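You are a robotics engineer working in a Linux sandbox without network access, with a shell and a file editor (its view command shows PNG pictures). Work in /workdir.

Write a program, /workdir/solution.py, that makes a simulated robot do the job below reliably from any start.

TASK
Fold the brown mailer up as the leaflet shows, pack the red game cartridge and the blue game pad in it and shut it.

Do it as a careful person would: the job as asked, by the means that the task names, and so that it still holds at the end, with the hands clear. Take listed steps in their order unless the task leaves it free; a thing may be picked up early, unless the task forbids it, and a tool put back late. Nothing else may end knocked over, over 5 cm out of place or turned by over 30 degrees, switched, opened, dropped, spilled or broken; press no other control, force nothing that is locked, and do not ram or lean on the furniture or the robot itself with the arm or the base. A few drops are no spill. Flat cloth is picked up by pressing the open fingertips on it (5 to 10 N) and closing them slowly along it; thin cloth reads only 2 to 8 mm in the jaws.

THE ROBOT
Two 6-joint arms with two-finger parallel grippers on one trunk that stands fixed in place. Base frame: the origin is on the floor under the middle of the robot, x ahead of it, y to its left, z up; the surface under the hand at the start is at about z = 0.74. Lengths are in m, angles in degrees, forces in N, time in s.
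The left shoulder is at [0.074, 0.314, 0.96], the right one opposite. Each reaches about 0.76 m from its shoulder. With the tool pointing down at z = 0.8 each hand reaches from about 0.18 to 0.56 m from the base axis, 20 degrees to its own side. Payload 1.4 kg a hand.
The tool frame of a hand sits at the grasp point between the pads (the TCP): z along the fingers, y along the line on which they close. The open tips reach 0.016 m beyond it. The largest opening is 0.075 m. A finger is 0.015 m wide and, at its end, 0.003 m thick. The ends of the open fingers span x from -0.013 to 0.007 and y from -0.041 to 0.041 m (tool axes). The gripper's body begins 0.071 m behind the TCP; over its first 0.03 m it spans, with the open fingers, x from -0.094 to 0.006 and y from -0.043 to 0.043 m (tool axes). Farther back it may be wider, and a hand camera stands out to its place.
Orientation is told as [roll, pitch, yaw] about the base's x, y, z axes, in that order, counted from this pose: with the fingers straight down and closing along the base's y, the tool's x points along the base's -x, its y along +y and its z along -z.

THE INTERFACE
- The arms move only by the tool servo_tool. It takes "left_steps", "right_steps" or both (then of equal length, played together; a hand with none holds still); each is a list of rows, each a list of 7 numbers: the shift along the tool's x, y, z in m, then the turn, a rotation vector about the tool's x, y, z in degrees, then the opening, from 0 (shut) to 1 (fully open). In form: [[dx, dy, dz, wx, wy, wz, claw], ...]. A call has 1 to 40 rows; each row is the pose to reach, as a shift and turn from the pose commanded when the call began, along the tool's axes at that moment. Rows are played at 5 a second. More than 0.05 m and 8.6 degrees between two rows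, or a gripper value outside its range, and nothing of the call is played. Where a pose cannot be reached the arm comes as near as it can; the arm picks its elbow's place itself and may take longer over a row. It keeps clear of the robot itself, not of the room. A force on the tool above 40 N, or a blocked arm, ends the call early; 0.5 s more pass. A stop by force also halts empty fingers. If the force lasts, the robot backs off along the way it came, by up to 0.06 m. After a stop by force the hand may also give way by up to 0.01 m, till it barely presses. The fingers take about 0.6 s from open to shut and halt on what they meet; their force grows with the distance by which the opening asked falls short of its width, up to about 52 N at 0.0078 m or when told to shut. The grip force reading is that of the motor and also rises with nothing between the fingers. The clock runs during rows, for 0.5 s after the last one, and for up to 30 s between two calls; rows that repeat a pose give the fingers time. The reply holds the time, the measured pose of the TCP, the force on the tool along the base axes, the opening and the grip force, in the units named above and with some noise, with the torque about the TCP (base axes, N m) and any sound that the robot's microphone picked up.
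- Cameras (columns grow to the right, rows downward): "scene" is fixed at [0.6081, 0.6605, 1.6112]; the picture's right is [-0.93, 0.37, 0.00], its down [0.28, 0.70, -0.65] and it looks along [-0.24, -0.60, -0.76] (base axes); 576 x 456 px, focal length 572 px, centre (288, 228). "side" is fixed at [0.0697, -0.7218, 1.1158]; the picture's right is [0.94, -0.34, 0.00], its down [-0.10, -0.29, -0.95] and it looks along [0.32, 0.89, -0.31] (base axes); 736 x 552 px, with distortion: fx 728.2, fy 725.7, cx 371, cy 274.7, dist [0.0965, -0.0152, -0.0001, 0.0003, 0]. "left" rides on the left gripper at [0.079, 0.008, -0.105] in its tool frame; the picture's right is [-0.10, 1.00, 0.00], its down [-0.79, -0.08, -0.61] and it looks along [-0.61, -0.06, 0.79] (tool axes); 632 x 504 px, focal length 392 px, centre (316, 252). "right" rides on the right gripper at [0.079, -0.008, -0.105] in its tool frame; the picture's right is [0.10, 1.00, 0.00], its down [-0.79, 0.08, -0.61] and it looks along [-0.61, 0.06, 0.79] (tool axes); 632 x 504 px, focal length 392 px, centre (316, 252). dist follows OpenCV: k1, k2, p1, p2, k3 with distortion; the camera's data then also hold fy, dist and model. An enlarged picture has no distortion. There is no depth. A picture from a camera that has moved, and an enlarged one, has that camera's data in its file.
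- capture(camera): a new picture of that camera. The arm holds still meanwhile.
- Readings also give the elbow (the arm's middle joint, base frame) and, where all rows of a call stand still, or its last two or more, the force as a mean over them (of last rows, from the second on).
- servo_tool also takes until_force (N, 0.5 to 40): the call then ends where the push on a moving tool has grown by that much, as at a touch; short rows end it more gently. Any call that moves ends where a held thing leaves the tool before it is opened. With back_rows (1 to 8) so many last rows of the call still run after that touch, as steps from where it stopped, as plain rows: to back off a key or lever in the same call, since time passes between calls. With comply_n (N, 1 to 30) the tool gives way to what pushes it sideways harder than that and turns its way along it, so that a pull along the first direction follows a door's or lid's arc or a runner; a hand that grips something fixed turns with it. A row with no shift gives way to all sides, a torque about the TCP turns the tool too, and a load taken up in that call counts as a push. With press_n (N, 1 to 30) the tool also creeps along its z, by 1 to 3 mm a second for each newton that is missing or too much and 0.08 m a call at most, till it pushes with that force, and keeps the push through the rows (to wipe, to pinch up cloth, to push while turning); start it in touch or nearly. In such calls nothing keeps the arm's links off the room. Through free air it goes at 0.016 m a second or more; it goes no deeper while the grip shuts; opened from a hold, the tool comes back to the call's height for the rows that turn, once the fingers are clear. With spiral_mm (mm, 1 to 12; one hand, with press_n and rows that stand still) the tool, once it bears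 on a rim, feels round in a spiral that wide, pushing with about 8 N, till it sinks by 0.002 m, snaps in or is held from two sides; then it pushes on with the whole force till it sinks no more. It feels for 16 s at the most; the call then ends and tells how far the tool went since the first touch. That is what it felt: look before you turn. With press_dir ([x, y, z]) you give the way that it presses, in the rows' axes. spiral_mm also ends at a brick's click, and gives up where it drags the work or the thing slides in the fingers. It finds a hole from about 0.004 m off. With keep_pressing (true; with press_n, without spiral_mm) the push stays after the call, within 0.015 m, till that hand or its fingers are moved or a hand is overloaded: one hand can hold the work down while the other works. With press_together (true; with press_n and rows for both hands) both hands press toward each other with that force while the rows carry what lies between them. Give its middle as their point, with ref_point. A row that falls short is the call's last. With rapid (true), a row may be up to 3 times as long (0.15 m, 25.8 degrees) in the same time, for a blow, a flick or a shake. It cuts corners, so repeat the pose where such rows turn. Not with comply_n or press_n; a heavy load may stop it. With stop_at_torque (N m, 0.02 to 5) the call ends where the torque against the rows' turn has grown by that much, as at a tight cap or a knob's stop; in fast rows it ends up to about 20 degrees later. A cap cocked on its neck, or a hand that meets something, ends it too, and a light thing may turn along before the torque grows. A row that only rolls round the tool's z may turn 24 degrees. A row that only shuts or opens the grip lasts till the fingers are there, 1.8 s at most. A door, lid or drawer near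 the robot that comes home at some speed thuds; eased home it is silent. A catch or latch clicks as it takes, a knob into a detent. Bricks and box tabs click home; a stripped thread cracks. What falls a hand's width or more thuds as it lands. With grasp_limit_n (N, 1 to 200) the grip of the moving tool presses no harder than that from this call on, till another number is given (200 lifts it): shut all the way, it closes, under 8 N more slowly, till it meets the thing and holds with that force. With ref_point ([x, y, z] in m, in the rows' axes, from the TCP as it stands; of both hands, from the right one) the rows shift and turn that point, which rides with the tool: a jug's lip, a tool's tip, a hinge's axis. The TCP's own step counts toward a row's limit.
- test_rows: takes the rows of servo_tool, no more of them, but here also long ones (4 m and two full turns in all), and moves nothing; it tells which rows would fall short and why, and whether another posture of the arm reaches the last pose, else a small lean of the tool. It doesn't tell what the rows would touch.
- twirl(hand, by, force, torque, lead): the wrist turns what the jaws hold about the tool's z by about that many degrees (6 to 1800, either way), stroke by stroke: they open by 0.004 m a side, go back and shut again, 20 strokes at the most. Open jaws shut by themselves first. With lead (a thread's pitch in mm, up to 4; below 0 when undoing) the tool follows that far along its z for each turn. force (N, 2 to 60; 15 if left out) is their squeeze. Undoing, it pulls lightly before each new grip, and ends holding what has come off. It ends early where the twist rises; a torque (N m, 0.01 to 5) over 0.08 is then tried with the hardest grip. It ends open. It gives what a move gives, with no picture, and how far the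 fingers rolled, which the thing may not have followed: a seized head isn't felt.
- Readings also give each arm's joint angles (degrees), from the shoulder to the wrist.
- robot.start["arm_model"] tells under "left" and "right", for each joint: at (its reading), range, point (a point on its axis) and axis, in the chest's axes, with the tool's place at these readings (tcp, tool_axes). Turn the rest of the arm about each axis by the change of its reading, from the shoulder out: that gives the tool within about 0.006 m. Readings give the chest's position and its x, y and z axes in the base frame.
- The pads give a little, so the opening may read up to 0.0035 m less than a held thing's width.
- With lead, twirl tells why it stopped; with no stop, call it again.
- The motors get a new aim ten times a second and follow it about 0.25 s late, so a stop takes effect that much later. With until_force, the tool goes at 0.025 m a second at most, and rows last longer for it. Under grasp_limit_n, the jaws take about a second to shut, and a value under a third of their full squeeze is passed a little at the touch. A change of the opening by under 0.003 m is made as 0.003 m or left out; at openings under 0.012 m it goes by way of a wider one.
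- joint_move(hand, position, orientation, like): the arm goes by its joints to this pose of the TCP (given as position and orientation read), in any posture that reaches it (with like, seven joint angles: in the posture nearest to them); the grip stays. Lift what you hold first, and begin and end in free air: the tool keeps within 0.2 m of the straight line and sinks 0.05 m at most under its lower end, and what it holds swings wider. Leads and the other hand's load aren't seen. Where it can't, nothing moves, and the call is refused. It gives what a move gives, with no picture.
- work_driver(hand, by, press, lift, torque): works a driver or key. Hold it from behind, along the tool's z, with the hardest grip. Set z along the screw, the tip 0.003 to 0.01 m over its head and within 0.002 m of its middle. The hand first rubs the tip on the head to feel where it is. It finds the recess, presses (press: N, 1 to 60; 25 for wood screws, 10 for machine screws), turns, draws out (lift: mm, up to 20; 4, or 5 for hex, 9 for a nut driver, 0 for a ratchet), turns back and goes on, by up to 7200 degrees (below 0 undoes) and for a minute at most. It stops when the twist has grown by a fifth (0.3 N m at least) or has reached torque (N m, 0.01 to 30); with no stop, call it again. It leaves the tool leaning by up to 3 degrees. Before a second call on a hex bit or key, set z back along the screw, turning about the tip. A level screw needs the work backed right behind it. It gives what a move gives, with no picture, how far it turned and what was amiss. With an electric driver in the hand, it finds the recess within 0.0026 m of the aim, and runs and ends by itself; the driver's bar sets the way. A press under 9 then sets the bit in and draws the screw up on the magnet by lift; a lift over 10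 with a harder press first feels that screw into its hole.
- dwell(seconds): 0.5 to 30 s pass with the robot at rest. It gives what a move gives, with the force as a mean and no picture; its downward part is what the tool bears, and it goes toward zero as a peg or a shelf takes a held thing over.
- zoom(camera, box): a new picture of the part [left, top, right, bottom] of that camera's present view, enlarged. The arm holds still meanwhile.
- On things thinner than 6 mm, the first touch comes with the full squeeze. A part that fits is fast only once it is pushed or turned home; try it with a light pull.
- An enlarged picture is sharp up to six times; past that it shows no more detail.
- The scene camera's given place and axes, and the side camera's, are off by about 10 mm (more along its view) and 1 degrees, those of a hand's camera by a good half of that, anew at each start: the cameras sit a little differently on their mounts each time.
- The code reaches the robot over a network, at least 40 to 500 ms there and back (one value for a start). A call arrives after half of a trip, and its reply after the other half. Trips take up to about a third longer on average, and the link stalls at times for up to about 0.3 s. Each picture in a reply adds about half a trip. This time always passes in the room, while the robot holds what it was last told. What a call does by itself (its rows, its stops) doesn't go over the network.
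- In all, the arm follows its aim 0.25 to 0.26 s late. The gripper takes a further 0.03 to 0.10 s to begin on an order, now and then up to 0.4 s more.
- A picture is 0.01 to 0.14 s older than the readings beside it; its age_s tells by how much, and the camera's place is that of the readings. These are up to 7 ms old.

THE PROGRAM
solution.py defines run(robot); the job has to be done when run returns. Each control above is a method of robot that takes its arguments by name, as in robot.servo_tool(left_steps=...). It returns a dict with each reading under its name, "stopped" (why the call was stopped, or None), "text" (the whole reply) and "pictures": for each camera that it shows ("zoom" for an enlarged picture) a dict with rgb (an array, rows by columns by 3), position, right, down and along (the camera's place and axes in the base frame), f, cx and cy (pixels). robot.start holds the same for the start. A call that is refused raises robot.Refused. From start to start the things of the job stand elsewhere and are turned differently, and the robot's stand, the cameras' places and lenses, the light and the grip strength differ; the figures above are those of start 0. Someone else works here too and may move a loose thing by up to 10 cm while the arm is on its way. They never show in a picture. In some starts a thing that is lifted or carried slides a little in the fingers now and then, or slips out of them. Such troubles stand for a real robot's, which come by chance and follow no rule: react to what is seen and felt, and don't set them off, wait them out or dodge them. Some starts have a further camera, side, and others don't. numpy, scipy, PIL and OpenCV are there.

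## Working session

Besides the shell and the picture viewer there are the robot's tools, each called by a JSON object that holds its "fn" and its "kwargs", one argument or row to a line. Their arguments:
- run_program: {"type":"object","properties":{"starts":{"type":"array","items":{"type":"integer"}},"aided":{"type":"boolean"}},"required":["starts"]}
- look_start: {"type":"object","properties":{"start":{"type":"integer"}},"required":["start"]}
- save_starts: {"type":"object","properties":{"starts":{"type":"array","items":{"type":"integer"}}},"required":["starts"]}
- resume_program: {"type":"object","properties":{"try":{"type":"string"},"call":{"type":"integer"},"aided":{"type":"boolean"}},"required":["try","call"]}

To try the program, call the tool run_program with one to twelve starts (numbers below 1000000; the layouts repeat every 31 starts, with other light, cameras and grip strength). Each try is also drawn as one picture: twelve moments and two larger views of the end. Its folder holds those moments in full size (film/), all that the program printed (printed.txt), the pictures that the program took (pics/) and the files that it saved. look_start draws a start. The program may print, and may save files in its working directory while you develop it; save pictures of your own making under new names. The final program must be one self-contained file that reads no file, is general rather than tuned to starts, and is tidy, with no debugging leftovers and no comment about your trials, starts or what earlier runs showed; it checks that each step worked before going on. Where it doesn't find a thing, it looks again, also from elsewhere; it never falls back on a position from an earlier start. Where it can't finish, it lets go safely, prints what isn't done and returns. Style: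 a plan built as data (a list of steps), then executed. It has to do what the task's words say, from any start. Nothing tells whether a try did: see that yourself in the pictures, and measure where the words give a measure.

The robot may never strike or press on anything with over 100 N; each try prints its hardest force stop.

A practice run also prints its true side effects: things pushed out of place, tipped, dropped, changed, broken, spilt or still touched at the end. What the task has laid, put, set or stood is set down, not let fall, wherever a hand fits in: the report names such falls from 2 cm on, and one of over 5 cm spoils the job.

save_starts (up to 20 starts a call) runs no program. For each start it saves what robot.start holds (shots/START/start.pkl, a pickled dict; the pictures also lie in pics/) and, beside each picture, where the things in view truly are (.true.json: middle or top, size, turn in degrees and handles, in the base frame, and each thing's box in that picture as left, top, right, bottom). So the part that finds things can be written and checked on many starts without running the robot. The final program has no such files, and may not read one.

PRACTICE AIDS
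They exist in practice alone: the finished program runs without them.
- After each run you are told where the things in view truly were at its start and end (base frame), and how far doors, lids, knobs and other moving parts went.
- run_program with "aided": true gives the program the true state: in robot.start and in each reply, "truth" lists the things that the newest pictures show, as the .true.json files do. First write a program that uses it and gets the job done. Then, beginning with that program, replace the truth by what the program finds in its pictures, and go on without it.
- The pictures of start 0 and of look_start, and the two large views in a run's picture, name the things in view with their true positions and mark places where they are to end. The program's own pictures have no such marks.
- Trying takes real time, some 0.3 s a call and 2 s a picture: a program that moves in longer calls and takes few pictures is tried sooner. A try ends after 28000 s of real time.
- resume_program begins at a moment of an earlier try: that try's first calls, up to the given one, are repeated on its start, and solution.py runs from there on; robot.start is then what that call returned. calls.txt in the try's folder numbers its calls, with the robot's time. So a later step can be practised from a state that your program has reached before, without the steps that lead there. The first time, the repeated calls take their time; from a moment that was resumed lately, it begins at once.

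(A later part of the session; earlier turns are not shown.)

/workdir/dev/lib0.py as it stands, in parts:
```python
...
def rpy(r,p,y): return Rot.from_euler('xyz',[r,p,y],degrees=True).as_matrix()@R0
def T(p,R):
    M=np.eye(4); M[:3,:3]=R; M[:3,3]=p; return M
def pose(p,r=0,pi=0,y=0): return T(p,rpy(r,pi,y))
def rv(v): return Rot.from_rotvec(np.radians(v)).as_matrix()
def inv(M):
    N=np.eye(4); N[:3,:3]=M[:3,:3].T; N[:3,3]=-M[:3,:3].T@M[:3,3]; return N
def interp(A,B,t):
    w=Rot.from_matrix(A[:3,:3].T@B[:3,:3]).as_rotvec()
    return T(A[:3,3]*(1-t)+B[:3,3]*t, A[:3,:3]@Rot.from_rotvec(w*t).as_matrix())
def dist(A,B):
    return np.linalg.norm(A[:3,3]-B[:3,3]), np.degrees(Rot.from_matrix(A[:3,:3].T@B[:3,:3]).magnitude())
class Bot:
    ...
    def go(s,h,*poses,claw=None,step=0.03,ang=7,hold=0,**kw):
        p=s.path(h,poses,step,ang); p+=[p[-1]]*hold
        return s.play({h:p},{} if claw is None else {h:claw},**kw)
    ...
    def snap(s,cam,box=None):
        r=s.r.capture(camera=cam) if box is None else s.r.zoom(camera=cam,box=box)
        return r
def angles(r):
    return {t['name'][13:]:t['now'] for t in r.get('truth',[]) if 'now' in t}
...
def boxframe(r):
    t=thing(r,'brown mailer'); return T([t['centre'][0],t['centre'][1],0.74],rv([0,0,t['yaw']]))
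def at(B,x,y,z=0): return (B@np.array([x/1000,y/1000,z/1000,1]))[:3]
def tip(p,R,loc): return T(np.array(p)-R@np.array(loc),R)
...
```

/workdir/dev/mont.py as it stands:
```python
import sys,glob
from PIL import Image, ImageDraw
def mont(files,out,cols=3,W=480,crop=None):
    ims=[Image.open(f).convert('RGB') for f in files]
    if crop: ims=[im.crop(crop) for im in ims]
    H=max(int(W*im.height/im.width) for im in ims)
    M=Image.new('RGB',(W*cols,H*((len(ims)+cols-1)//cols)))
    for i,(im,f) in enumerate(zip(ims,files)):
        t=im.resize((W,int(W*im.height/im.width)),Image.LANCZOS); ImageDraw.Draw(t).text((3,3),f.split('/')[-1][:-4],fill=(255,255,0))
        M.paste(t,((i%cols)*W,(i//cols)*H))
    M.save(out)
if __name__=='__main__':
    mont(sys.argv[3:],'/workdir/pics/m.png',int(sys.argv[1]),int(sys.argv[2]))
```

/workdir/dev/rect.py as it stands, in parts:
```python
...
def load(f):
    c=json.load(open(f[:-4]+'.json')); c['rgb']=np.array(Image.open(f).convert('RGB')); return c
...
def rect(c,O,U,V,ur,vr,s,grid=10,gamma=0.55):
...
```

View /workdir/pics/m.png

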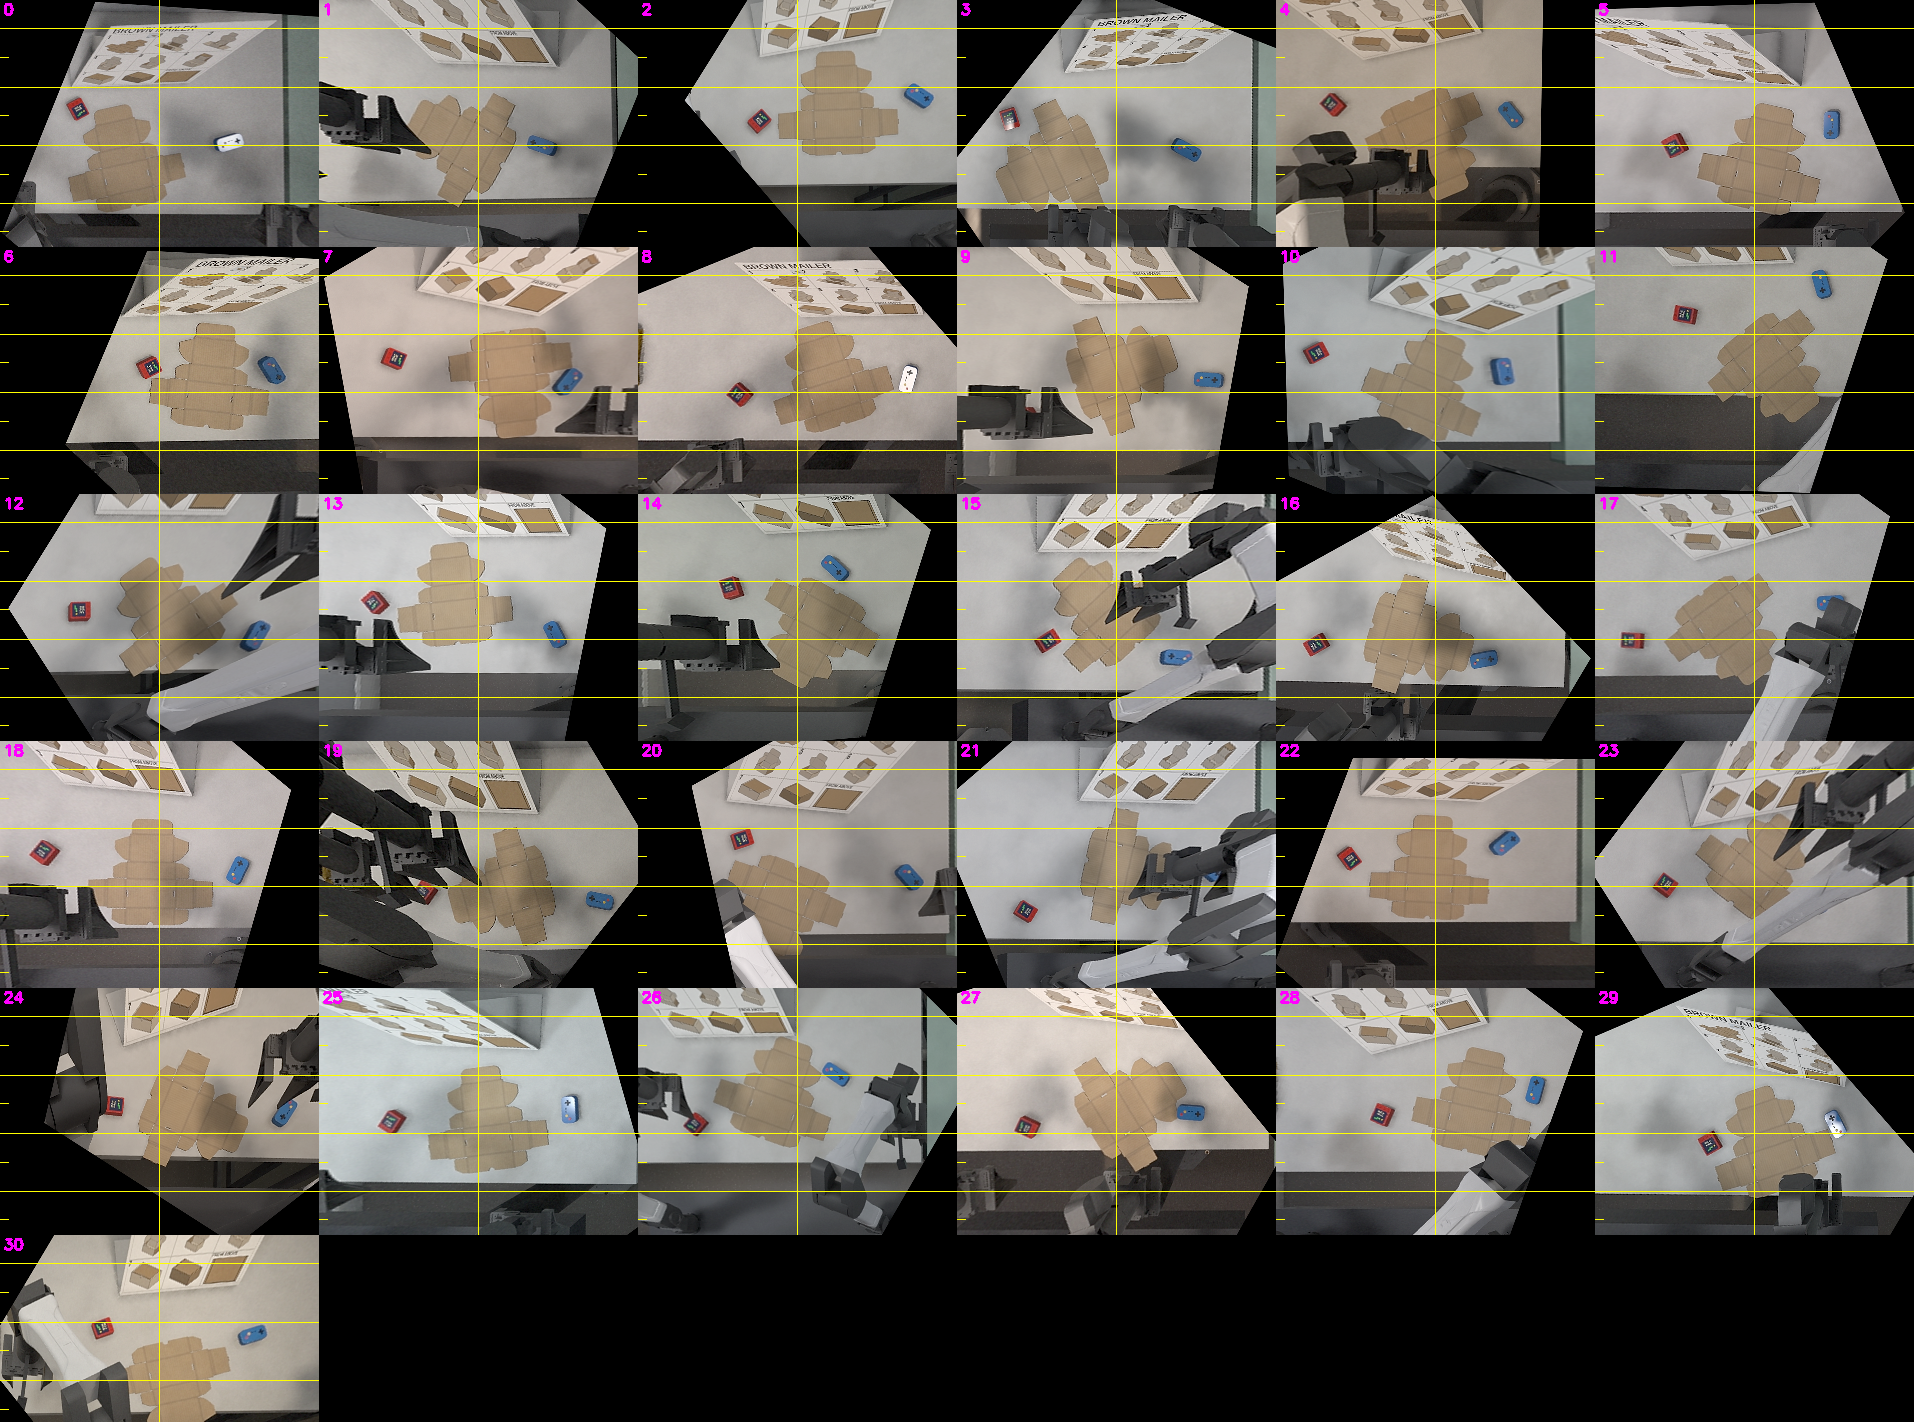

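```bash
cd /workdir
cat > dev/kin.py <<'E'
import numpy as np, pickle
from lib0 import *
for s in (0,11):
    st=pickle.load(open(f'/workdir/shots/{s}/start.pkl','rb'))
    for h in ('left','right'):
        m=st['arm_model'][h]; P=np.array(m['point']); Ax=np.array(m['axis']); q=np.array(m['at'])
        # un-turn to zero
        M=np.eye(4)
        def tw(p,a,d):
            R=rv(np.array(a)/np.linalg.norm(a)*d); return T(p-R@p,R)
        pts=[];axs=[]
        tool=T(m['tcp'],np.array(m['tool_axes']).T)
        ref=np.array([0,0,0,90,0,90,0.])
        for i in (0,1,3,4,5,6):
            pts.append((M@np.r_[P[i],1])[:3]); axs.append(M[:3,:3]@Ax[i])
            M=M@tw(P[i],Ax[i],ref[i]-q[i])
        print(s,h); print(np.hstack([np.array(pts),np.array(axs)])); print((M@tool)[:3])
E
cd dev; python3 kin.py
```

```text
0 left
[[ 0.06    0.3    -0.0409  0.      0.     -1.    ]
 [ 0.08    0.3     0.      0.      1.      0.    ]
 [ 0.0801  0.3     0.264   0.      1.     -0.    ]
 [ 0.3251  0.3     0.3241  0.      1.      0.    ]
 [ 0.3992  0.3     0.3635  0.     -0.      1.    ]
 [ 0.4344  0.3     0.324  -1.      0.0001  0.    ]]
[[-0.      0.0001  1.      0.5654]
 [ 0.0001  1.     -0.0001  0.3   ]
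 [-1.      0.0001 -0.      0.2799]]
0 right
[[ 0.06   -0.3    -0.0409  0.      0.      1.    ]
 [ 0.08   -0.3    -0.     -0.0001  1.      0.    ]
 [ 0.08   -0.3     0.264  -0.0001  1.      0.    ]
 [ 0.325  -0.2999  0.324  -0.0001  1.      0.    ]
 [ 0.399  -0.2999  0.3635 -0.0001 -0.     -1.    ]
 [ 0.4343 -0.3     0.3239  1.      0.0001 -0.    ]]
[[-0.     -0.0001  1.      0.5652]
 [ 0.0001  1.      0.0001 -0.2999]
 [-1.      0.0001 -0.      0.2799]]
11 left
[[ 0.06    0.3    -0.0409  0.      0.     -1.    ]
 [ 0.08    0.3     0.      0.0001  1.0001  0.    ]
 [ 0.08    0.3     0.264   0.0001  1.0001  0.    ]
 [ 0.325   0.2999  0.3241  0.0001  1.0001  0.    ]
 [ 0.3991  0.2999  0.3636 -0.0001 -0.      0.9999]
 [ 0.4343  0.3     0.324  -1.      0.0001 -0.0001]]
[[ 0.0001  0.0001  1.      0.5654]
 [-0.      1.     -0.0001  0.3   ]
 [-1.     -0.      0.0001  0.2801]]
11 right
[[ 0.06   -0.3    -0.0409  0.      0.      1.    ]
 [ 0.0799 -0.3    -0.      0.0001  1.      0.    ]
 [ 0.08   -0.2999  0.2641  0.0001  1.     -0.    ]
 [ 0.325  -0.3     0.324   0.0001  1.     -0.    ]
 [ 0.3989 -0.3     0.3635  0.     -0.     -1.    ]
 [ 0.4343 -0.3     0.324   1.     -0.0002  0.    ]]
[[ 0.      0.0002  1.      0.5652]
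 [-0.      1.     -0.0002 -0.3001]
 [-1.     -0.      0.      0.28  ]]
```

```bash
cd /workdir; cat > dev/kin.py <<'E'
import numpy as np
from lib0 import *
SGN={'left':np.array([-1,1,1,1,1,-1.]),'right':np.array([1,1,1,1,-1,1.])}
ZERO=np.array([0,0,90,0,90,0.])
LO=np.array([-148,-88,2,-88,2,-118.]); HI=np.array([173,118,175,88,178,118.])
def q_of(h,reading): return (np.array(reading)[[0,1,3,4,5,6]]-ZERO)*SGN[h]
def Rx(a): c,s=np.cos(np.radians(a)),np.sin(np.radians(a)); return np.array([[1,0,0],[0,c,-s],[0,s,c]])
def Ry(a): c,s=np.cos(np.radians(a)),np.sin(np.radians(a)); return np.array([[c,0,s],[0,1,0],[-s,0,c]])
def Rz(a): c,s=np.cos(np.radians(a)),np.sin(np.radians(a)); return np.array([[c,-s,0],[s,c,0],[0,0,1]])
TOOL=np.array([[0,0,1],[0,1,0],[-1,0,0.]])
def frames(h,q):
    F=[T([0.06,0.3 if h=='left' else -0.3,0.96],Rz(q[0]))]
    for p,R in (((0.02,0,0),Ry(q[1])),((0,0,0.264),Ry(q[2])),((0.245,0,0.06),Ry(q[3])),((0.074,0,0),Rz(q[4])),((0,0,0),Rx(q[5])),((0.1663,0,-0.0441),TOOL)):
        F.append(F[-1]@T(p,R))
    return F
def fk(h,q): return frames(h,q)[-1]
def ik(h,M):
    """returns q, margin (deg to nearest limit; <0 infeasible)"""
    W=M[:3,3]-0.1663*M[:3,2]-0.0441*M[:3,0]-[0.06,0.3 if h=='left' else -0.3,0.96]
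    a1=np.degrees(np.arctan2(W[1],W[0])); R=Rz(-a1)@M[:3,:3]@TOOL.T
    z=R[:,0]; a5=np.degrees(np.arcsin(np.clip(z[1],-1,1))); p=np.degrees(np.arctan2(-z[2],z[0]))
    if p<-90: p+=360
    X=Rz(-a5)@Ry(-p)@R; a6=np.degrees(np.arctan2(X[2,1],X[1,1]))
    r=np.hypot(W[0],W[1])-0.02-0.074*np.cos(np.radians(p)); hh=W[2]+0.074*np.sin(np.radians(p))
    d=np.hypot(r,hh); L1=0.264; L2=np.hypot(0.245,0.06)
    c=(L1*L1+d*d-L2*L2)/(2*L1*d); c2=(d*d-L1*L1-L2*L2)/(2*L1*L2)
    a2=np.degrees(np.arctan2(r,hh)-np.arccos(np.clip(c,-1,1)))
    bend=np.degrees(np.arccos(np.clip(c2,-1,1))); a3=bend-np.degrees(np.arctan2(0.245,0.06))
    q=np.array([a1,a2,a3,p-a2-a3,a5,a6]); rd=q*SGN[h]+ZERO
    m=min((rd-LO).min(),(HI-rd).min(),(L1+L2-d)*1000)
    return q,m
if __name__=='__main__':
    import pickle
    for s in (0,5):
        st=pickle.load(open(f'/workdir/shots/{s}/start.pkl','rb'))
        for h in SGN:
            q=q_of(h,st[h+'_joint angles']); M=T(st[h+'_position'],rpy(*st[h+'_orientation']))
            print(q,dist(fk(h,q),M),ik(h,M))
E
cd dev; python3 kin.py; cd ..; cat > dev/build.sh <<'E'
#!/bin/bash
cd /workdir/dev; cat "$@" | grep -v -E '^from (lib0|kin|model|vis) import' | sed "/^if __name__=='__main__':/,/^[^ ]/{/^if __name__/d;/^ /d}" > ../solution.py; python3 -m py_compile ../solution.py
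E
chmod +x dev/build.sh; cat > dev/e8.py <<'E'
def run(robot):
    b=Bot(robot); B=boxframe(robot.start); rng=np.random.default_rng(1); log=[]
    c=(0,0,0.016)
    for h,o,sg in (('right','left',-1),('left','right',1)):
        for g in (h,o):
            b.go(g,T(b.cmd[g][:3,3]*[1,1,0]+[0,0,0.98],b.cmd[g][:3,:3]))
            b.go(g,pose([0.33,0.45*(1 if g=='left' else -1),0.95]))
        for cl in (0,0.5,1):
            r=b.go(h,pose([0.38,0.42*sg,0.80]),claw=cl,hold=4); p=b.snap(h); log.append((h,'finger',r,p['pictures'][h]))
        b.go(h,pose([0.33,0.3*sg,0.90]))
        n=0
        while n<16:
            R=rpy(-sg*rng.uniform(-15,55),rng.uniform(-40,20),-sg*rng.uniform(-30,120))
            X=at(B,rng.uniform(-70,70),rng.uniform(-60,140),rng.uniform(50,130))
            M=tip(X,R,c); q,m=ik(h,M)
            cam=M@np.array([0.085,0,-0.122,1]); F=frames(h,q)
            if m<8 or cam[0]<0.2 or cam[2]<0.8 or F[3][0,3]<0.22 or X[0]>0.52: continue
            up=b.cmd[h].copy(); up[2,3]=max(up[2,3],0.87); M2=M.copy(); M2[2,3]=max(M[2,3],0.87)
            if min(ik(h,interp(up,M2,t))[1] for t in np.linspace(0,1,10))<2: continue
            r=b.go(h,up,M2,M,hold=1); p=b.snap(h); log.append((h,'blank',r,p['pictures'][h],M)); n+=1
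    pickle.dump((robot.start,log),open('log.pkl','wb'))
E
dev/build.sh lib0.py kin.py e8.py
```

```text
[44.4 24.3 -9.1 74.3  0.4 44.4] (np.float64(0.00023641935339511417), np.float64(0.08519343166192903)) (array([44.369 , 24.3325, -9.1269, 74.3748,  0.4289, 44.3706]), np.float64(13.625150352347418))
[41.8 12.2 -3.4 81.1  0.3 41.8] (np.float64(0.0002801644367315529), np.float64(0.10421110684630935)) (array([41.7479, 12.1514, -3.3567, 81.0796,  0.2902, 41.8484]), np.float64(6.920376142894753))
[30.2  5.7 14.9 69.1  0.3 30. ] (np.float64(0.0002838170731781393), np.float64(0.013876444193135846)) (array([30.2274,  5.7656, 14.8241, 69.1235,  0.2963, 30.0278]), np.float64(18.8764772841929))
[-36.5   4.2  10.5  75.1  -0.6 -36.6] (np.float64(0.00047333380953407036), np.float64(0.0036392115294334856)) (array([-36.418 ,   4.2192,  10.5295,  75.055 ,  -0.6012, -36.5201]), np.float64(12.94503401775016))
```

{"fn": "run_program", "kwargs": {
  "starts": [22,9,56],
  "aided": true
}}

```text
start 22: the program ran to its end; ended at 153 s after 86 calls; force stops 0; side effects: none; picture: runs/011_start22/film.png
truly, at the start (base frame, m): brown mailer middle [0.398, 0.05, 0.741], turned -93.0 degrees; red game cartridge middle [0.503, 0.331, 0.748], turned -53.0 degrees; brown mailer inside top [0.402, 0.05, 0.743], turned -93.0 degrees; blue game pad middle [0.554, -0.202, 0.748], turned 39.0 degrees; brown mailer left inner wall middle [0.408, 0.226, 0.741], turned to -0.0 degrees (shut 90.0, open 0.0); brown mailer left wall top middle [0.406, 0.195, 0.741], turned to -0.0 degrees (shut 90.0, open 0.0); brown mailer left front ear middle [0.327, 0.155, 0.741], turned to -0.0 degrees (shut 90.0, open 0.0); brown mailer right inner wall middle [0.387, -0.126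, 0.741], turned to -0.0 degrees (shut 90.0, open 0.0); brown mailer left outer wall middle [0.404, 0.162, 0.741], turned to -0.0 degrees (shut 90.0, open 0.0); brown mailer right wall top middle [0.389, -0.095, 0.741], turned to -0.0 degrees (shut 90.0, open 0.0)
truly, at the end (base frame, m): brown mailer middle [0.398, 0.05, 0.741], turned -93.0 degrees; red game cartridge middle [0.503, 0.331, 0.748], turned -53.0 degrees; brown mailer inside top [0.402, 0.05, 0.743], turned -93.0 degrees; blue game pad middle [0.554, -0.202, 0.748], turned 39.0 degrees; brown mailer left front ear middle [0.327, 0.155, 0.741], turned to -0.0 degrees (shut 90.0, open 0.0); brown mailer left outer wall middle [0.404, 0.162, 0.741], turned to -0.0 degrees (shut 90.0, open 0.0); brown mailer front wall middle [0.32, 0.055, 0.741], turned to 0.0 degrees (shut 90.0, open 0.0); brown mailer left wall top middle [0.406, 0.195, 0.741], turned to -0.0 degrees (shut 90.0, open 0.0); brown mailer left inner wall middle [0.408, 0.226, 0.741], turned to -0.0 degrees (shut 90.0, open 0.0); brown mailer left back ear middle [0.48, 0.146, 0.741], turned to 0.0 degrees (shut 90.0, open 0.0); brown mailer back wall middle [0.476, 0.045, 0.741], turned to -0.0 degrees (shut 90.0, open 0.0); brown mailer right front ear middle [0.315, -0.047, 0.741], turned to -0.0 degrees (shut 90.0, open 0.0); brown mailer right outer wall middle [0.391, -0.062, 0.741], turned to -0.0 degrees (shut 90.0, open 0.0); brown mailer left lid wing middle [0.557, 0.134, 0.741], turned to 0.0 degrees (shut 90.0, open 0.0); brown mailer lid middle [0.552, 0.041, 0.741], turned to -0.0 degrees (shut 90.0, open 0.0); brown mailer right back ear middle [0.468, -0.056, 0.741], turned to 0.0 degrees (shut 90.0, open 0.0)
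truly, parts that move: brown mailer left inner wall turns from 90 (shut) to 0 (open) degrees: -0 at the start, -0 to -0 on the way, -0 at the end; brown mailer left wall top turns from 90 (shut) to 0 (open) degrees: -0 at the start, -0 to -0 on the way, -0 at the end; brown mailer left front ear turns from 90 (shut) to 0 (open) degrees: -0 at the start, -0 to -0 on the way, -0 at the end; brown mailer right inner wall turns from 90 (shut) to 0 (open) degrees: -0 at the start, -0 to -0 on the way, -0 at the end; brown mailer left outer wall turns from 90 (shut) to 0 (open) degrees: -0 at the start, -0 to -0 on the way, -0 at the end; brown mailer right wall top turns from 90 (shut) to 0 (open) degrees: -0 at the start, -0 to -0 on the way, -0 at the end; brown mailer right outer wall turns from 90 (shut) to 0 (open) degrees: -0 at the start, -0 to -0 on the way, -0 at the end; brown mailer left back ear turns from 90 (shut) to 0 (open) degrees: 0 at the start, 0 to 0 on the way, 0 at the end

start 9: the program ran to its end; ended at 133 s after 86 calls; force stops 0; side effects: none; picture: runs/011_start9/film.png
truly, at the start (base frame, m): brown mailer middle [0.484, 0.06, 0.741], turned -160.0 degrees; red game cartridge middle [0.34, 0.315, 0.748], turned 34.0 degrees; brown mailer inside top [0.486, 0.056, 0.743], turned -160.0 degrees; blue game pad middle [0.467, -0.308, 0.748], turned -4.0 degrees; brown mailer right front ear middle [0.363, 0.098, 0.741], turned to -0.0 degrees (shut 90.0, open 0.0); brown mailer front wall middle [0.458, 0.133, 0.741], turned to 0.0 degrees (shut 90.0, open 0.0); brown mailer right inner wall middle [0.318, 0.0, 0.741], turned to -0.0 degrees (shut 90.0, open 0.0); brown mailer right back ear middle [0.415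, -0.046, 0.741], turned to 0.0 degrees (shut 90.0, open 0.0); brown mailer right lid wing middle [0.449, -0.117, 0.741], turned to 0.0 degrees (shut 90.0, open 0.0); brown mailer right wall top middle [0.348, 0.011, 0.741], turned to -0.0 degrees (shut 90.0, open 0.0); brown mailer right outer wall middle [0.379, 0.022, 0.741], turned to -0.0 degrees (shut 90.0, open 0.0); brown mailer left front ear middle [0.554, 0.166, 0.741], turned to -0.0 degrees (shut 90.0, open 0.0); brown mailer lid middle [0.536, -0.086, 0.741], turned to -0.0 degrees (shut 90.0, open 0.0); brown mailer back wall middle [0.511, -0.014, 0.741], turned to -0.0 degrees (shut 90.0, open 0.0); brown mailer left outer wall middle [0.59, 0.097, 0.741], turned to -0.0 degrees (shut 90.0, open 0.0); brown mailer tuck flap middle [0.561, -0.154, 0.741], turned to -0.0 degrees (shut 90.0, open 0.0)
truly, at the end (base frame, m): brown mailer middle [0.484, 0.06, 0.741], turned -160.0 degrees; red game cartridge middle [0.34, 0.315, 0.748], turned 34.0 degrees; brown mailer inside top [0.486, 0.056, 0.743], turned -160.0 degrees; blue game pad middle [0.467, -0.308, 0.748], turned -4.0 degrees; brown mailer front wall middle [0.458, 0.133, 0.741], turned to 0.0 degrees (shut 90.0, open 0.0); brown mailer left front ear middle [0.554, 0.166, 0.741], turned to -0.0 degrees (shut 90.0, open 0.0); brown mailer left outer wall middle [0.59, 0.097, 0.741], turned to -0.0 degrees (shut 90.0, open 0.0); brown mailer back wall middle [0.511, -0.014, 0.741], turned to -0.0 degrees (shut 90.0, open 0.0); brown mailer right front ear middle [0.363, 0.098, 0.741], turned to -0.0 degrees (shut 90.0, open 0.0); brown mailer left wall top middle [0.621, 0.108, 0.741], turned to -0.0 degrees (shut 90.0, open 0.0); brown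 mailer right outer wall middle [0.379, 0.022, 0.741], turned to -0.0 degrees (shut 90.0, open 0.0); brown mailer left back ear middle [0.605, 0.022, 0.741], turned to 0.0 degrees (shut 90.0, open 0.0); brown mailer left inner wall middle [0.651, 0.119, 0.741], turned to -0.0 degrees (shut 90.0, open 0.0); brown mailer right back ear middle [0.415, -0.046, 0.741], turned to 0.0 degrees (shut 90.0, open 0.0); brown mailer right wall top middle [0.348, 0.011, 0.741], turned to -0.0 degrees (shut 90.0, open 0.0); brown mailer lid middle [0.536, -0.086, 0.741], turned to -0.0 degrees (shut 90.0, open 0.0)
truly, parts that move: brown mailer right front ear turns from 90 (shut) to 0 (open) degrees: -0 at the start, -0 to -0 on the way, -0 at the end; brown mailer front wall turns from 90 (shut) to 0 (open) degrees: 0 at the start, 0 to 0 on the way, 0 at the end; brown mailer right inner wall turns from 90 (shut) to 0 (open) degrees: -0 at the start, -0 to -0 on the way, -0 at the end; brown mailer right back ear turns from 90 (shut) to 0 (open) degrees: 0 at the start, 0 to 0 on the way, 0 at the end; brown mailer right lid wing turns from 90 (shut) to 0 (open) degrees: 0 at the start, 0 to 0 on the way, 0 at the end; brown mailer right wall top turns from 90 (shut) to 0 (open) degrees: -0 at the start, -0 to -0 on the way, -0 at the end; brown mailer right outer wall turns from 90 (shut) to 0 (open) degrees: -0 at the start, -0 to -0 on the way, -0 at the end; brown mailer left front ear turns from 90 (shut) to 0 (open) degrees: -0 at the start, -0 to -0 on the way, -0 at the end

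start 56: the program ran to its end; ended at 129 s after 86 calls; force stops 0; side effects: none; picture: runs/011_start56/film.png
truly, at the start (base frame, m): brown mailer middle [0.378, -0.053, 0.741], turned -82.0 degrees; red game cartridge middle [0.439, 0.27, 0.748], turned 57.0 degrees; brown mailer inside top [0.382, -0.053, 0.743], turned -82.0 degrees; blue game pad middle [0.488, -0.339, 0.748], turned 93.0 degrees; brown mailer right front ear middle [0.316, -0.164, 0.741], turned to -0.0 degrees (shut 90.0, open 0.0); brown mailer left front ear middle [0.289, 0.037, 0.741], turned to -0.0 degrees (shut 90.0, open 0.0); brown mailer right wall top middle [0.398, -0.197, 0.741], turned to -0.0 degrees (shut 90.0, open 0.0); brown mailer right inner wall middle [0.402, -0.228, 0.741], turned to -0.0 degrees (shut 90.0, open 0.0); brown mailer right outer wall middle [0.393, -0.165, 0.741], turned to -0.0 degrees (shut 90.0, open 0.0); brown mailer left wall top middle [0.359, 0.091, 0.741], turned to -0.0 degrees (shut 90.0, open 0.0); brown mailer left outer wall middle [0.363, 0.058, 0.741], turned to -0.0 degrees (shut 90.0, open 0.0); brown mailer left inner wall middle [0.355, 0.122, 0.741], turned to -0.0 degrees (shut 90.0, open 0.0); brown mailer front wall middle [0.301, -0.063, 0.741], turned to 0.0 degrees (shut 90.0, open 0.0); brown mailer right back ear middle [0.468, -0.143, 0.741], turned to 0.0 degrees (shut 90.0, open 0.0); brown mailer left back ear middle [0.44, 0.058, 0.741], turned to 0.0 degrees (shut 90.0, open 0.0); brown mailer back wall middle [0.456, -0.043, 0.741], turned to -0.0 degrees (shut 90.0, open 0.0)
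truly, at the end (base frame, m): brown mailer middle [0.378, -0.053, 0.741], turned -82.0 degrees; red game cartridge middle [0.439, 0.27, 0.748], turned 57.0 degrees; brown mailer inside top [0.382, -0.053, 0.743], turned -82.0 degrees; blue game pad middle [0.488, -0.339, 0.748], turned 93.0 degrees; brown mailer right back ear middle [0.468, -0.143, 0.741], turned to 0.0 degrees (shut 90.0, open 0.0); brown mailer back wall middle [0.456, -0.043, 0.741], turned to -0.0 degrees (shut 90.0, open 0.0); brown mailer right outer wall middle [0.393, -0.165, 0.741], turned to -0.0 degrees (shut 90.0, open 0.0); brown mailer right lid wing middle [0.544, -0.124, 0.741], turned to 0.0 degrees (shut 90.0, open 0.0); brown mailer right wall top middle [0.398, -0.197, 0.741], turned to -0.0 degrees (shut 90.0, open 0.0); brown mailer lid middle [0.531, -0.032, 0.741], turned to -0.0 degrees (shut 90.0, open 0.0); brown mailer right inner wall middle [0.402, -0.228, 0.741], turned to -0.0 degrees (shut 90.0, open 0.0); brown mailer right front ear middle [0.316, -0.164, 0.741], turned to -0.0 degrees (shut 90.0, open 0.0); brown mailer front wall middle [0.301, -0.063, 0.741], turned to 0.0 degrees (shut 90.0, open 0.0); brown mailer left back ear middle [0.44, 0.058, 0.741], turned to 0.0 degrees (shut 90.0, open 0.0); brown mailer tuck flap middle [0.603, -0.022, 0.741], turned to -0.0 degrees (shut 90.0, open 0.0); brown mailer left lid wing middle [0.519, 0.06, 0.741], turned to 0.0 degrees (shut 90.0, open 0.0)
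truly, parts that move: brown mailer right front ear turns from 90 (shut) to 0 (open) degrees: -0 at the start, -0 to -0 on the way, -0 at the end; brown mailer left front ear turns from 90 (shut) to 0 (open) degrees: -0 at the start, -0 to -0 on the way, -0 at the end; brown mailer right wall top turns from 90 (shut) to 0 (open) degrees: -0 at the start, -0 to -0 on the way, -0 at the end; brown mailer right inner wall turns from 90 (shut) to 0 (open) degrees: -0 at the start, -0 to -0 on the way, -0 at the end; brown mailer right outer wall turns from 90 (shut) to 0 (open) degrees: -0 at the start, -0 to -0 on the way, -0 at the end; brown mailer left wall top turns from 90 (shut) to 0 (open) degrees: -0 at the start, -0 to -0 on the way, -0 at the end; brown mailer left outer wall turns from 90 (shut) to 0 (open) degrees: -0 at the start, -0 to -0 on the way, -0 at the end; brown mailer left inner wall turns from 90 (shut) to 0 (open) degrees: -0 at the start, -0 to -0 on the way, -0 at the end
```

```bash
cd /workdir; cat > dev/model.py <<'E'
import numpy as np, cv2
from lib0 import *
CARD=2.8
def _arc(cx,cy,r,a0,a1,n=6): return [(cx+r*np.cos(a),cy+r*np.sin(a)) for a in np.radians(np.linspace(a0,a1,n))]
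def _panels():
    P={'base':(None,None,None,[(-83.3,-49),(83.3,-49),(83.3,49),(-83.3,49)]),
       'front':('base',(0,-49),(-1,0),[(80,-49),(-80,-49),(-80,-107),*_arc(0,-107,10.5,180,0),(80,-107)]),
       'back':('base',(0,49),(1,0),[(-80,49),(80,49),(80,107),(-80,107)]),
       'lid':('back',(0,107),(1,0),[(-72,107),(72,107),(72,201.4),(-72,201.4)]),
       'flap':('lid',(0,201.4),(1,0),[(-67.5,201.4),(67.5,201.4),*_arc(45.5,231,22,0,90),*_arc(-45.5,231,22,90,180)])}
    ear=[(80,52),(121,52),(124.5,56),(124.5,88.5),(100,103.5),(80,105)]
    half={'back_ear':('back',80,ear),'front_ear':('front',80,[(x,-y) for x,y in ear[::-1]]),
          'outer':('base',83.3,[(83.3,-50),(141.3,-50),(141.3,50),(83.3,50)]),
          'top':('outer',141.3,[(141.3,-46),(148,-46),(148,46),(141.3,46)]),
          'inner':('top',148,[(148,-46),(202.5,-43),(202.5,-9),(205.5,-9),(205.5,9),(202.5,9),(202.5,43),(148,46)]),
          'wing':('lid',72,[(72,110),(79,111),(90,116),(100,124),(111,136),(120,150),(120,177),(72,194)])}
    for s,tag in ((1,'R'),(-1,'L')):
        for n,(par,x,poly) in half.items():
            P[n+tag]=(par if par in P else par+tag,(s*x,0),(0,-s),[(s*a,b) for a,b in poly[::s]])
    return P
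PANELS=_panels(); NAMES=list(PANELS); IDX={n:i for i,n in enumerate(NAMES)}
SLOTS=[[(s*74.5,-10.5),(s*74.5,10.5),(s*79,10.5),(s*79,-10.5)][::s] for s in (1,-1)]
def panel_frames(ang):
    """flat coordinates (mm, mid-plane z=0) -> box frame (mm, table z=0)"""
    F={'base':T([0,0,CARD/2],np.eye(3))}
    for n,(par,p,ax,_) in PANELS.items():
        if par:
            R=rv(np.array([*ax,0.])*ang.get(n,0)); p=np.array([*p,0.]); F[n]=F[par]@T(p-R@p,R)
    return np.array([F[n] for n in NAMES])
def _label():
    L=np.full((800,880),-1,np.int8)
    for n,(_,_,_,poly) in PANELS.items(): cv2.fillPoly(L,[np.round((np.array(poly)+[220,120])*2*16).astype(np.int32)],IDX[n],shift=4)
    return L
LABEL=_label()
def label_at(xy):
    u=np.clip(np.round((xy[...,0]+220)*2),0,879).astype(int); v=np.clip(np.round((xy[...,1]+120)*2),0,799).astype(int)
    return LABEL[v,u]
def _samples(step=3.0):
    out=[]; seg=0
    for i,poly in [(IDX[n],v[3]) for n,v in PANELS.items()]+[(0,s) for s in SLOTS]:
        poly=np.array(poly,float); slot=any(np.allclose(poly[0],s[0]) for s in SLOTS)
        for a,b in zip(poly,np.roll(poly,-1,0)):
            L=np.linalg.norm(b-a); t=(b-a)/L; nrm=np.array([t[1],-t[0]]); k=max(1,int(L/step)); seg+=1
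            for f in (np.arange(k)+0.5)/k:
                p=a+(b-a)*f; j=label_at(p+nrm*0.9)
                if slot or j<0: out.append([i,*p,*nrm,seg])
    return np.array(out)
SAMPLES=_samples()
TRUTHNAME={'front wall':'front','back wall':'back','lid':'lid','tuck flap':'flap'}
for s,t in (('right','R'),('left','L')):
    for a,b in (('back ear','back_ear'),('front ear','front_ear'),('outer wall','outer'),('wall top','top'),('inner wall','inner'),('lid wing','wing')): TRUTHNAME[s+' '+a]=b+t
def true_angles(r): return {TRUTHNAME[k]:v for k,v in angles(r).items()}
E
cat > dev/vis.py <<'E'
import numpy as np, cv2
from scipy.ndimage import map_coordinates
from lib0 import *
from model import *
def cam_pose(p):
    R=np.array([p['right'],p['down'],p['along']]).T; U,_,V=np.linalg.svd(R); return T(p['position'],U@V)
def project(p,C,X):
    """C: camera pose in the frame of X"""
    v=(X-C[:3,3])@C[:3,:3]; z=np.maximum(v[...,2:3],1e-3)
    return v[...,:2]/z*p['f']+[p['cx']-0.5,p['cy']-0.5], v[...,2]
def browns(rgb):
    a=cv2.GaussianBlur(rgb.astype('f4'),(0,0),0.8); g=a.mean(2)
    return a
def rim(C,F):
    """near-face rim points of the cut edges in the box frame, with outward directions and tangents"""
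    S=SAMPLES; i=S[:,0].astype(int); G=F[i]
    side=np.sign(np.einsum('ij,ij->i',C[:3,3]-G[:,:3,3],G[:,:3,2]))
    loc=np.c_[S[:,1:3],side*CARD/2]
    X=np.einsum('nij,nj->ni',G[:,:3,:3],loc)+G[:,:3,3]
    N=np.einsum('nij,nj->ni',G[:,:3,:2],S[:,3:5]); Tn=np.cross(G[:,:3,2],N)
    return X,N,Tn
def draw(p,C,ang,im=None,col=(0,255,0),sc=1):
    im=cv2.resize(p['rgb'],None,fx=sc,fy=sc,interpolation=cv2.INTER_CUBIC) if im is None else im
    X,_,_=rim(C,panel_frames(ang)); uv,z=project(p,C,X)
    for u in uv[z>20]:
        if abs(u).max()<2000: cv2.circle(im,tuple(int(x) for x in ((u+0.5)*sc-0.5)*16),12,col,-1,cv2.LINE_AA,4)
    return im
def mm(M): M=M.copy(); M[:3,3]*=1000; return M
def nudge(C,d): return C@T(d[:3],rv(d[3:6]))
def fit_flat(p,C,ranges=(40,25,14,8,4,3),info=False):
    a=browns(p['rgb']); g=a.mean(2)
    ch=(a[...,0]-a[...,2]); F=panel_frames({}); d=np.zeros(6); C0=C
    dark=g<0.35*np.percentile(g,80)
    dark=cv2.dilate(cv2.morphologyEx(dark.astype('u1'),cv2.MORPH_OPEN,np.ones((9,9),'u1')),np.ones((9,9),'u1'))
    H,W=g.shape
    for R in ranges:
        X,N,Tn=rim(C,F); uv,z=project(p,C,X); t=project(p,C,X+Tn*0.5)[0]-uv; o=project(p,C,X+N*0.5)[0]-uv
        n=np.c_[t[:,1],-t[:,0]]; n/=np.linalg.norm(n,axis=1)[:,None]+1e-9; n*=np.sign((n*o).sum(1))[:,None]
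        ok=(z>40)&(uv[:,0]>4)&(uv[:,0]<W-5)&(uv[:,1]>4)&(uv[:,1]<H-5)
        s=np.arange(-R-1,R+1.01,0.5); P=uv[:,None]+s[None,:,None]*n[:,None]
        v=map_coordinates(ch,[P[...,1],P[...,0]],order=1,mode='nearest'); gr=v[:,:-2]-v[:,2:]
        gr*=map_coordinates(dark,[P[:,1:-1,1],P[:,1:-1,0]],order=0,mode='nearest')==0
        k=np.clip((gr*np.exp(-0.3*(s[1:-1]/R)**2)).argmax(1),1,gr.shape[1]-2); r=np.arange(len(k))
        A,B_,Cc=gr[r,k-1],gr[r,k],gr[r,k+1]; off=s[1:-1][k]+0.5*np.clip((A-Cc)/(2*(A-2*B_+Cc)-1e-6),-1,1)
        ok&=B_>3
        tgt=uv+off[:,None]*n
        for it in range(6):
            res=lambda d:((project(p,nudge(C0,d),X)[0]-tgt)*n).sum(1)[ok]
            e=res(d); J=np.array([(res(d+np.eye(6)[j]*0.01)-e)/0.01 for j in range(6)]).T
            w=1/(1+(e/(R/5))**2)**2/(R/5)**2; L=np.diag([1/10.**2]*3+[1/3.**2]*3)*3
            d=d-np.linalg.solve(J.T@(w[:,None]*J)+L,J.T@(w*e)+L@d)
        C=nudge(C0,d)
    e=res(d); good=abs(e)<1.5
    if info: return C,dict(n=good.sum(),rms=np.sqrt((e[good]**2).mean()),tot=ok.sum(),ok=np.where(ok)[0][abs(e)<3],e=e[abs(e)<3],tgt=tgt[ok][abs(e)<3],nrm=n[ok][abs(e)<3],X=X[ok][abs(e)<3],cov=np.linalg.inv(J.T@(w[:,None]*J)+L))
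    return C
E
cat > dev/c1.py <<'E'
from vis import *; from kin import *
from PIL import Image
import time
allr={}
for s in (22,9,56):
    st,log=pickle.load(open(f'../runs/011_start{s}/log.pkl','rb')); B=mm(boxframe(st)); ims=[]; out=[]
    for L in log:
        if L[1]!='blank': continue
        h,_,r,p,M=L; C0=inv(B)@mm(cam_pose(p)); t=time.time()
        C,I=fit_flat(p,C0,info=True); D=B@C; D0=B@C0
        if s==22: print(h,I['n'],I['tot'],round(I['rms'],2),np.round(D[:3,3]-D0[:3,3],1),np.round(np.degrees(Rot.from_matrix(D[:3,:3]@D0[:3,:3].T).as_rotvec()),1),round(time.time()-t,2))
        ims.append(cv2.resize(draw(p,C,{}),(316,252),interpolation=cv2.INTER_AREA)); out.append((h,r,p,C,I))
    allr[s]=(st,out)
    Image.fromarray(np.vstack([np.hstack(ims[i*6:i*6+6]) for i in range(4)])).save(f'../pics/c{s}.png')
pickle.dump(allr,open('/tmp/allr.pkl','wb'))
E
cd dev; python3 c1.py
```

```text
right 416 428 0.54 [-1.3  0.5 -5.3] [ 0.1  1.1 -0.4] 0.09
right 292 296 0.44 [  0.5  -5.  -10.1] [-1.   1.3 -0.4] 0.07
right 303 304 0.43 [-1.3 -1.8 -7.3] [-0.7  1.4  0. ] 0.07
right 324 335 0.46 [ -1.   -2.2 -10. ] [-0.4  1.1 -0.2] 0.07
right 295 301 0.42 [-1.1 -2.6 -9.1] [-0.4  1.4 -0.2] 0.07
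right 337 354 0.51 [ 1.4 -7.8 -8.6] [-0.6  1.  -0.5] 0.07
right 245 252 0.48 [-1.5 -1.9 -7.6] [-0.9  1.5  0.1] 0.08
right 214 214 0.46 [-2.2  1.  -4.8] [-0.8  1.5  0.5] 0.08
right 225 226 0.43 [-3.   0.7 -5.9] [-0.6  1.6  0.2] 0.08
right 338 341 0.54 [  1.1  -3.  -11.6] [-0.2  1.3 -0.5] 0.08
right 270 273 0.47 [-0.1  2.5 -7.2] [-0.2  1.4  0. ] 0.08
right 284 288 0.41 [-2.8  1.1 -2.7] [-0.3  1.5  0.4] 0.07
right 309 321 0.54 [-0.7 -2.9 -8.8] [ 0.1  1.3 -0.6] 0.07
right 419 431 0.47 [-1.6  0.8 -4.8] [-0.2  1.4  0.2] 0.07
right 283 311 0.56 [-0.2 -2.5 -8. ] [ 0.4  1.1 -0.3] 0.08
right 235 244 0.44 [ -0.6  -3.6 -10.4] [-0.6  1.3 -0.4] 0.08
left 297 302 0.45 [-0.1 -6.1 -1.4] [2.9 0.2 1.1] 0.08
left 230 233 0.53 [ 7.3 -3.1 -9. ] [ 2.7 -0.3  0.2] 0.08
left 241 264 0.54 [ 8.2 -0.7 -6.9] [ 2.4 -0.3  0.5] 0.07
left 299 320 0.58 [ 8.4 -1.4 -8.5] [ 2.6 -0.4  0.1] 0.08
left 231 236 0.5 [-4.5 -5.5 -0.8] [2.8 0.6 0.6] 0.07
left 271 281 0.54 [ 5.8 -8.5 -5.6] [3.  0.2 0.6] 0.08
left 184 191 0.5 [ 4.  -6.4 -4.2] [3.  0.  0.6] 0.08
left 112 112 0.38 [ 8.1 -2.2 -2. ] [2.1 1.  0.4] 0.08
left 201 211 0.6 [ 6.4 -5.1 -7.4] [ 2.8 -0.3  0.7] 0.08
left 239 244 0.51 [ 7.5 -9.6 -2.5] [1.7 1.  0.8] 0.07
left 156 156 0.52 [ 8.4 -5.3 -9.1] [2.4 0.3 0.9] 0.07
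left 393 404 0.47 [ 5.2 -9.5 -3.8] [2.2 0.8 0.4] 0.07
left 216 227 0.47 [  2.8 -10.7  -3.4] [ 3.2 -0.2  0.2] 0.08
left 264 278 0.43 [ 1.7 -8.  -1.1] [3.2 0.5 0.4] 0.08
left 177 183 0.5 [ 0.6 -9.7 -1.6] [3.  0.6 0.8] 0.07
left 263 276 0.42 [-2.7 -6.5  1.5] [2.5 0.8 0.6] 0.08
```

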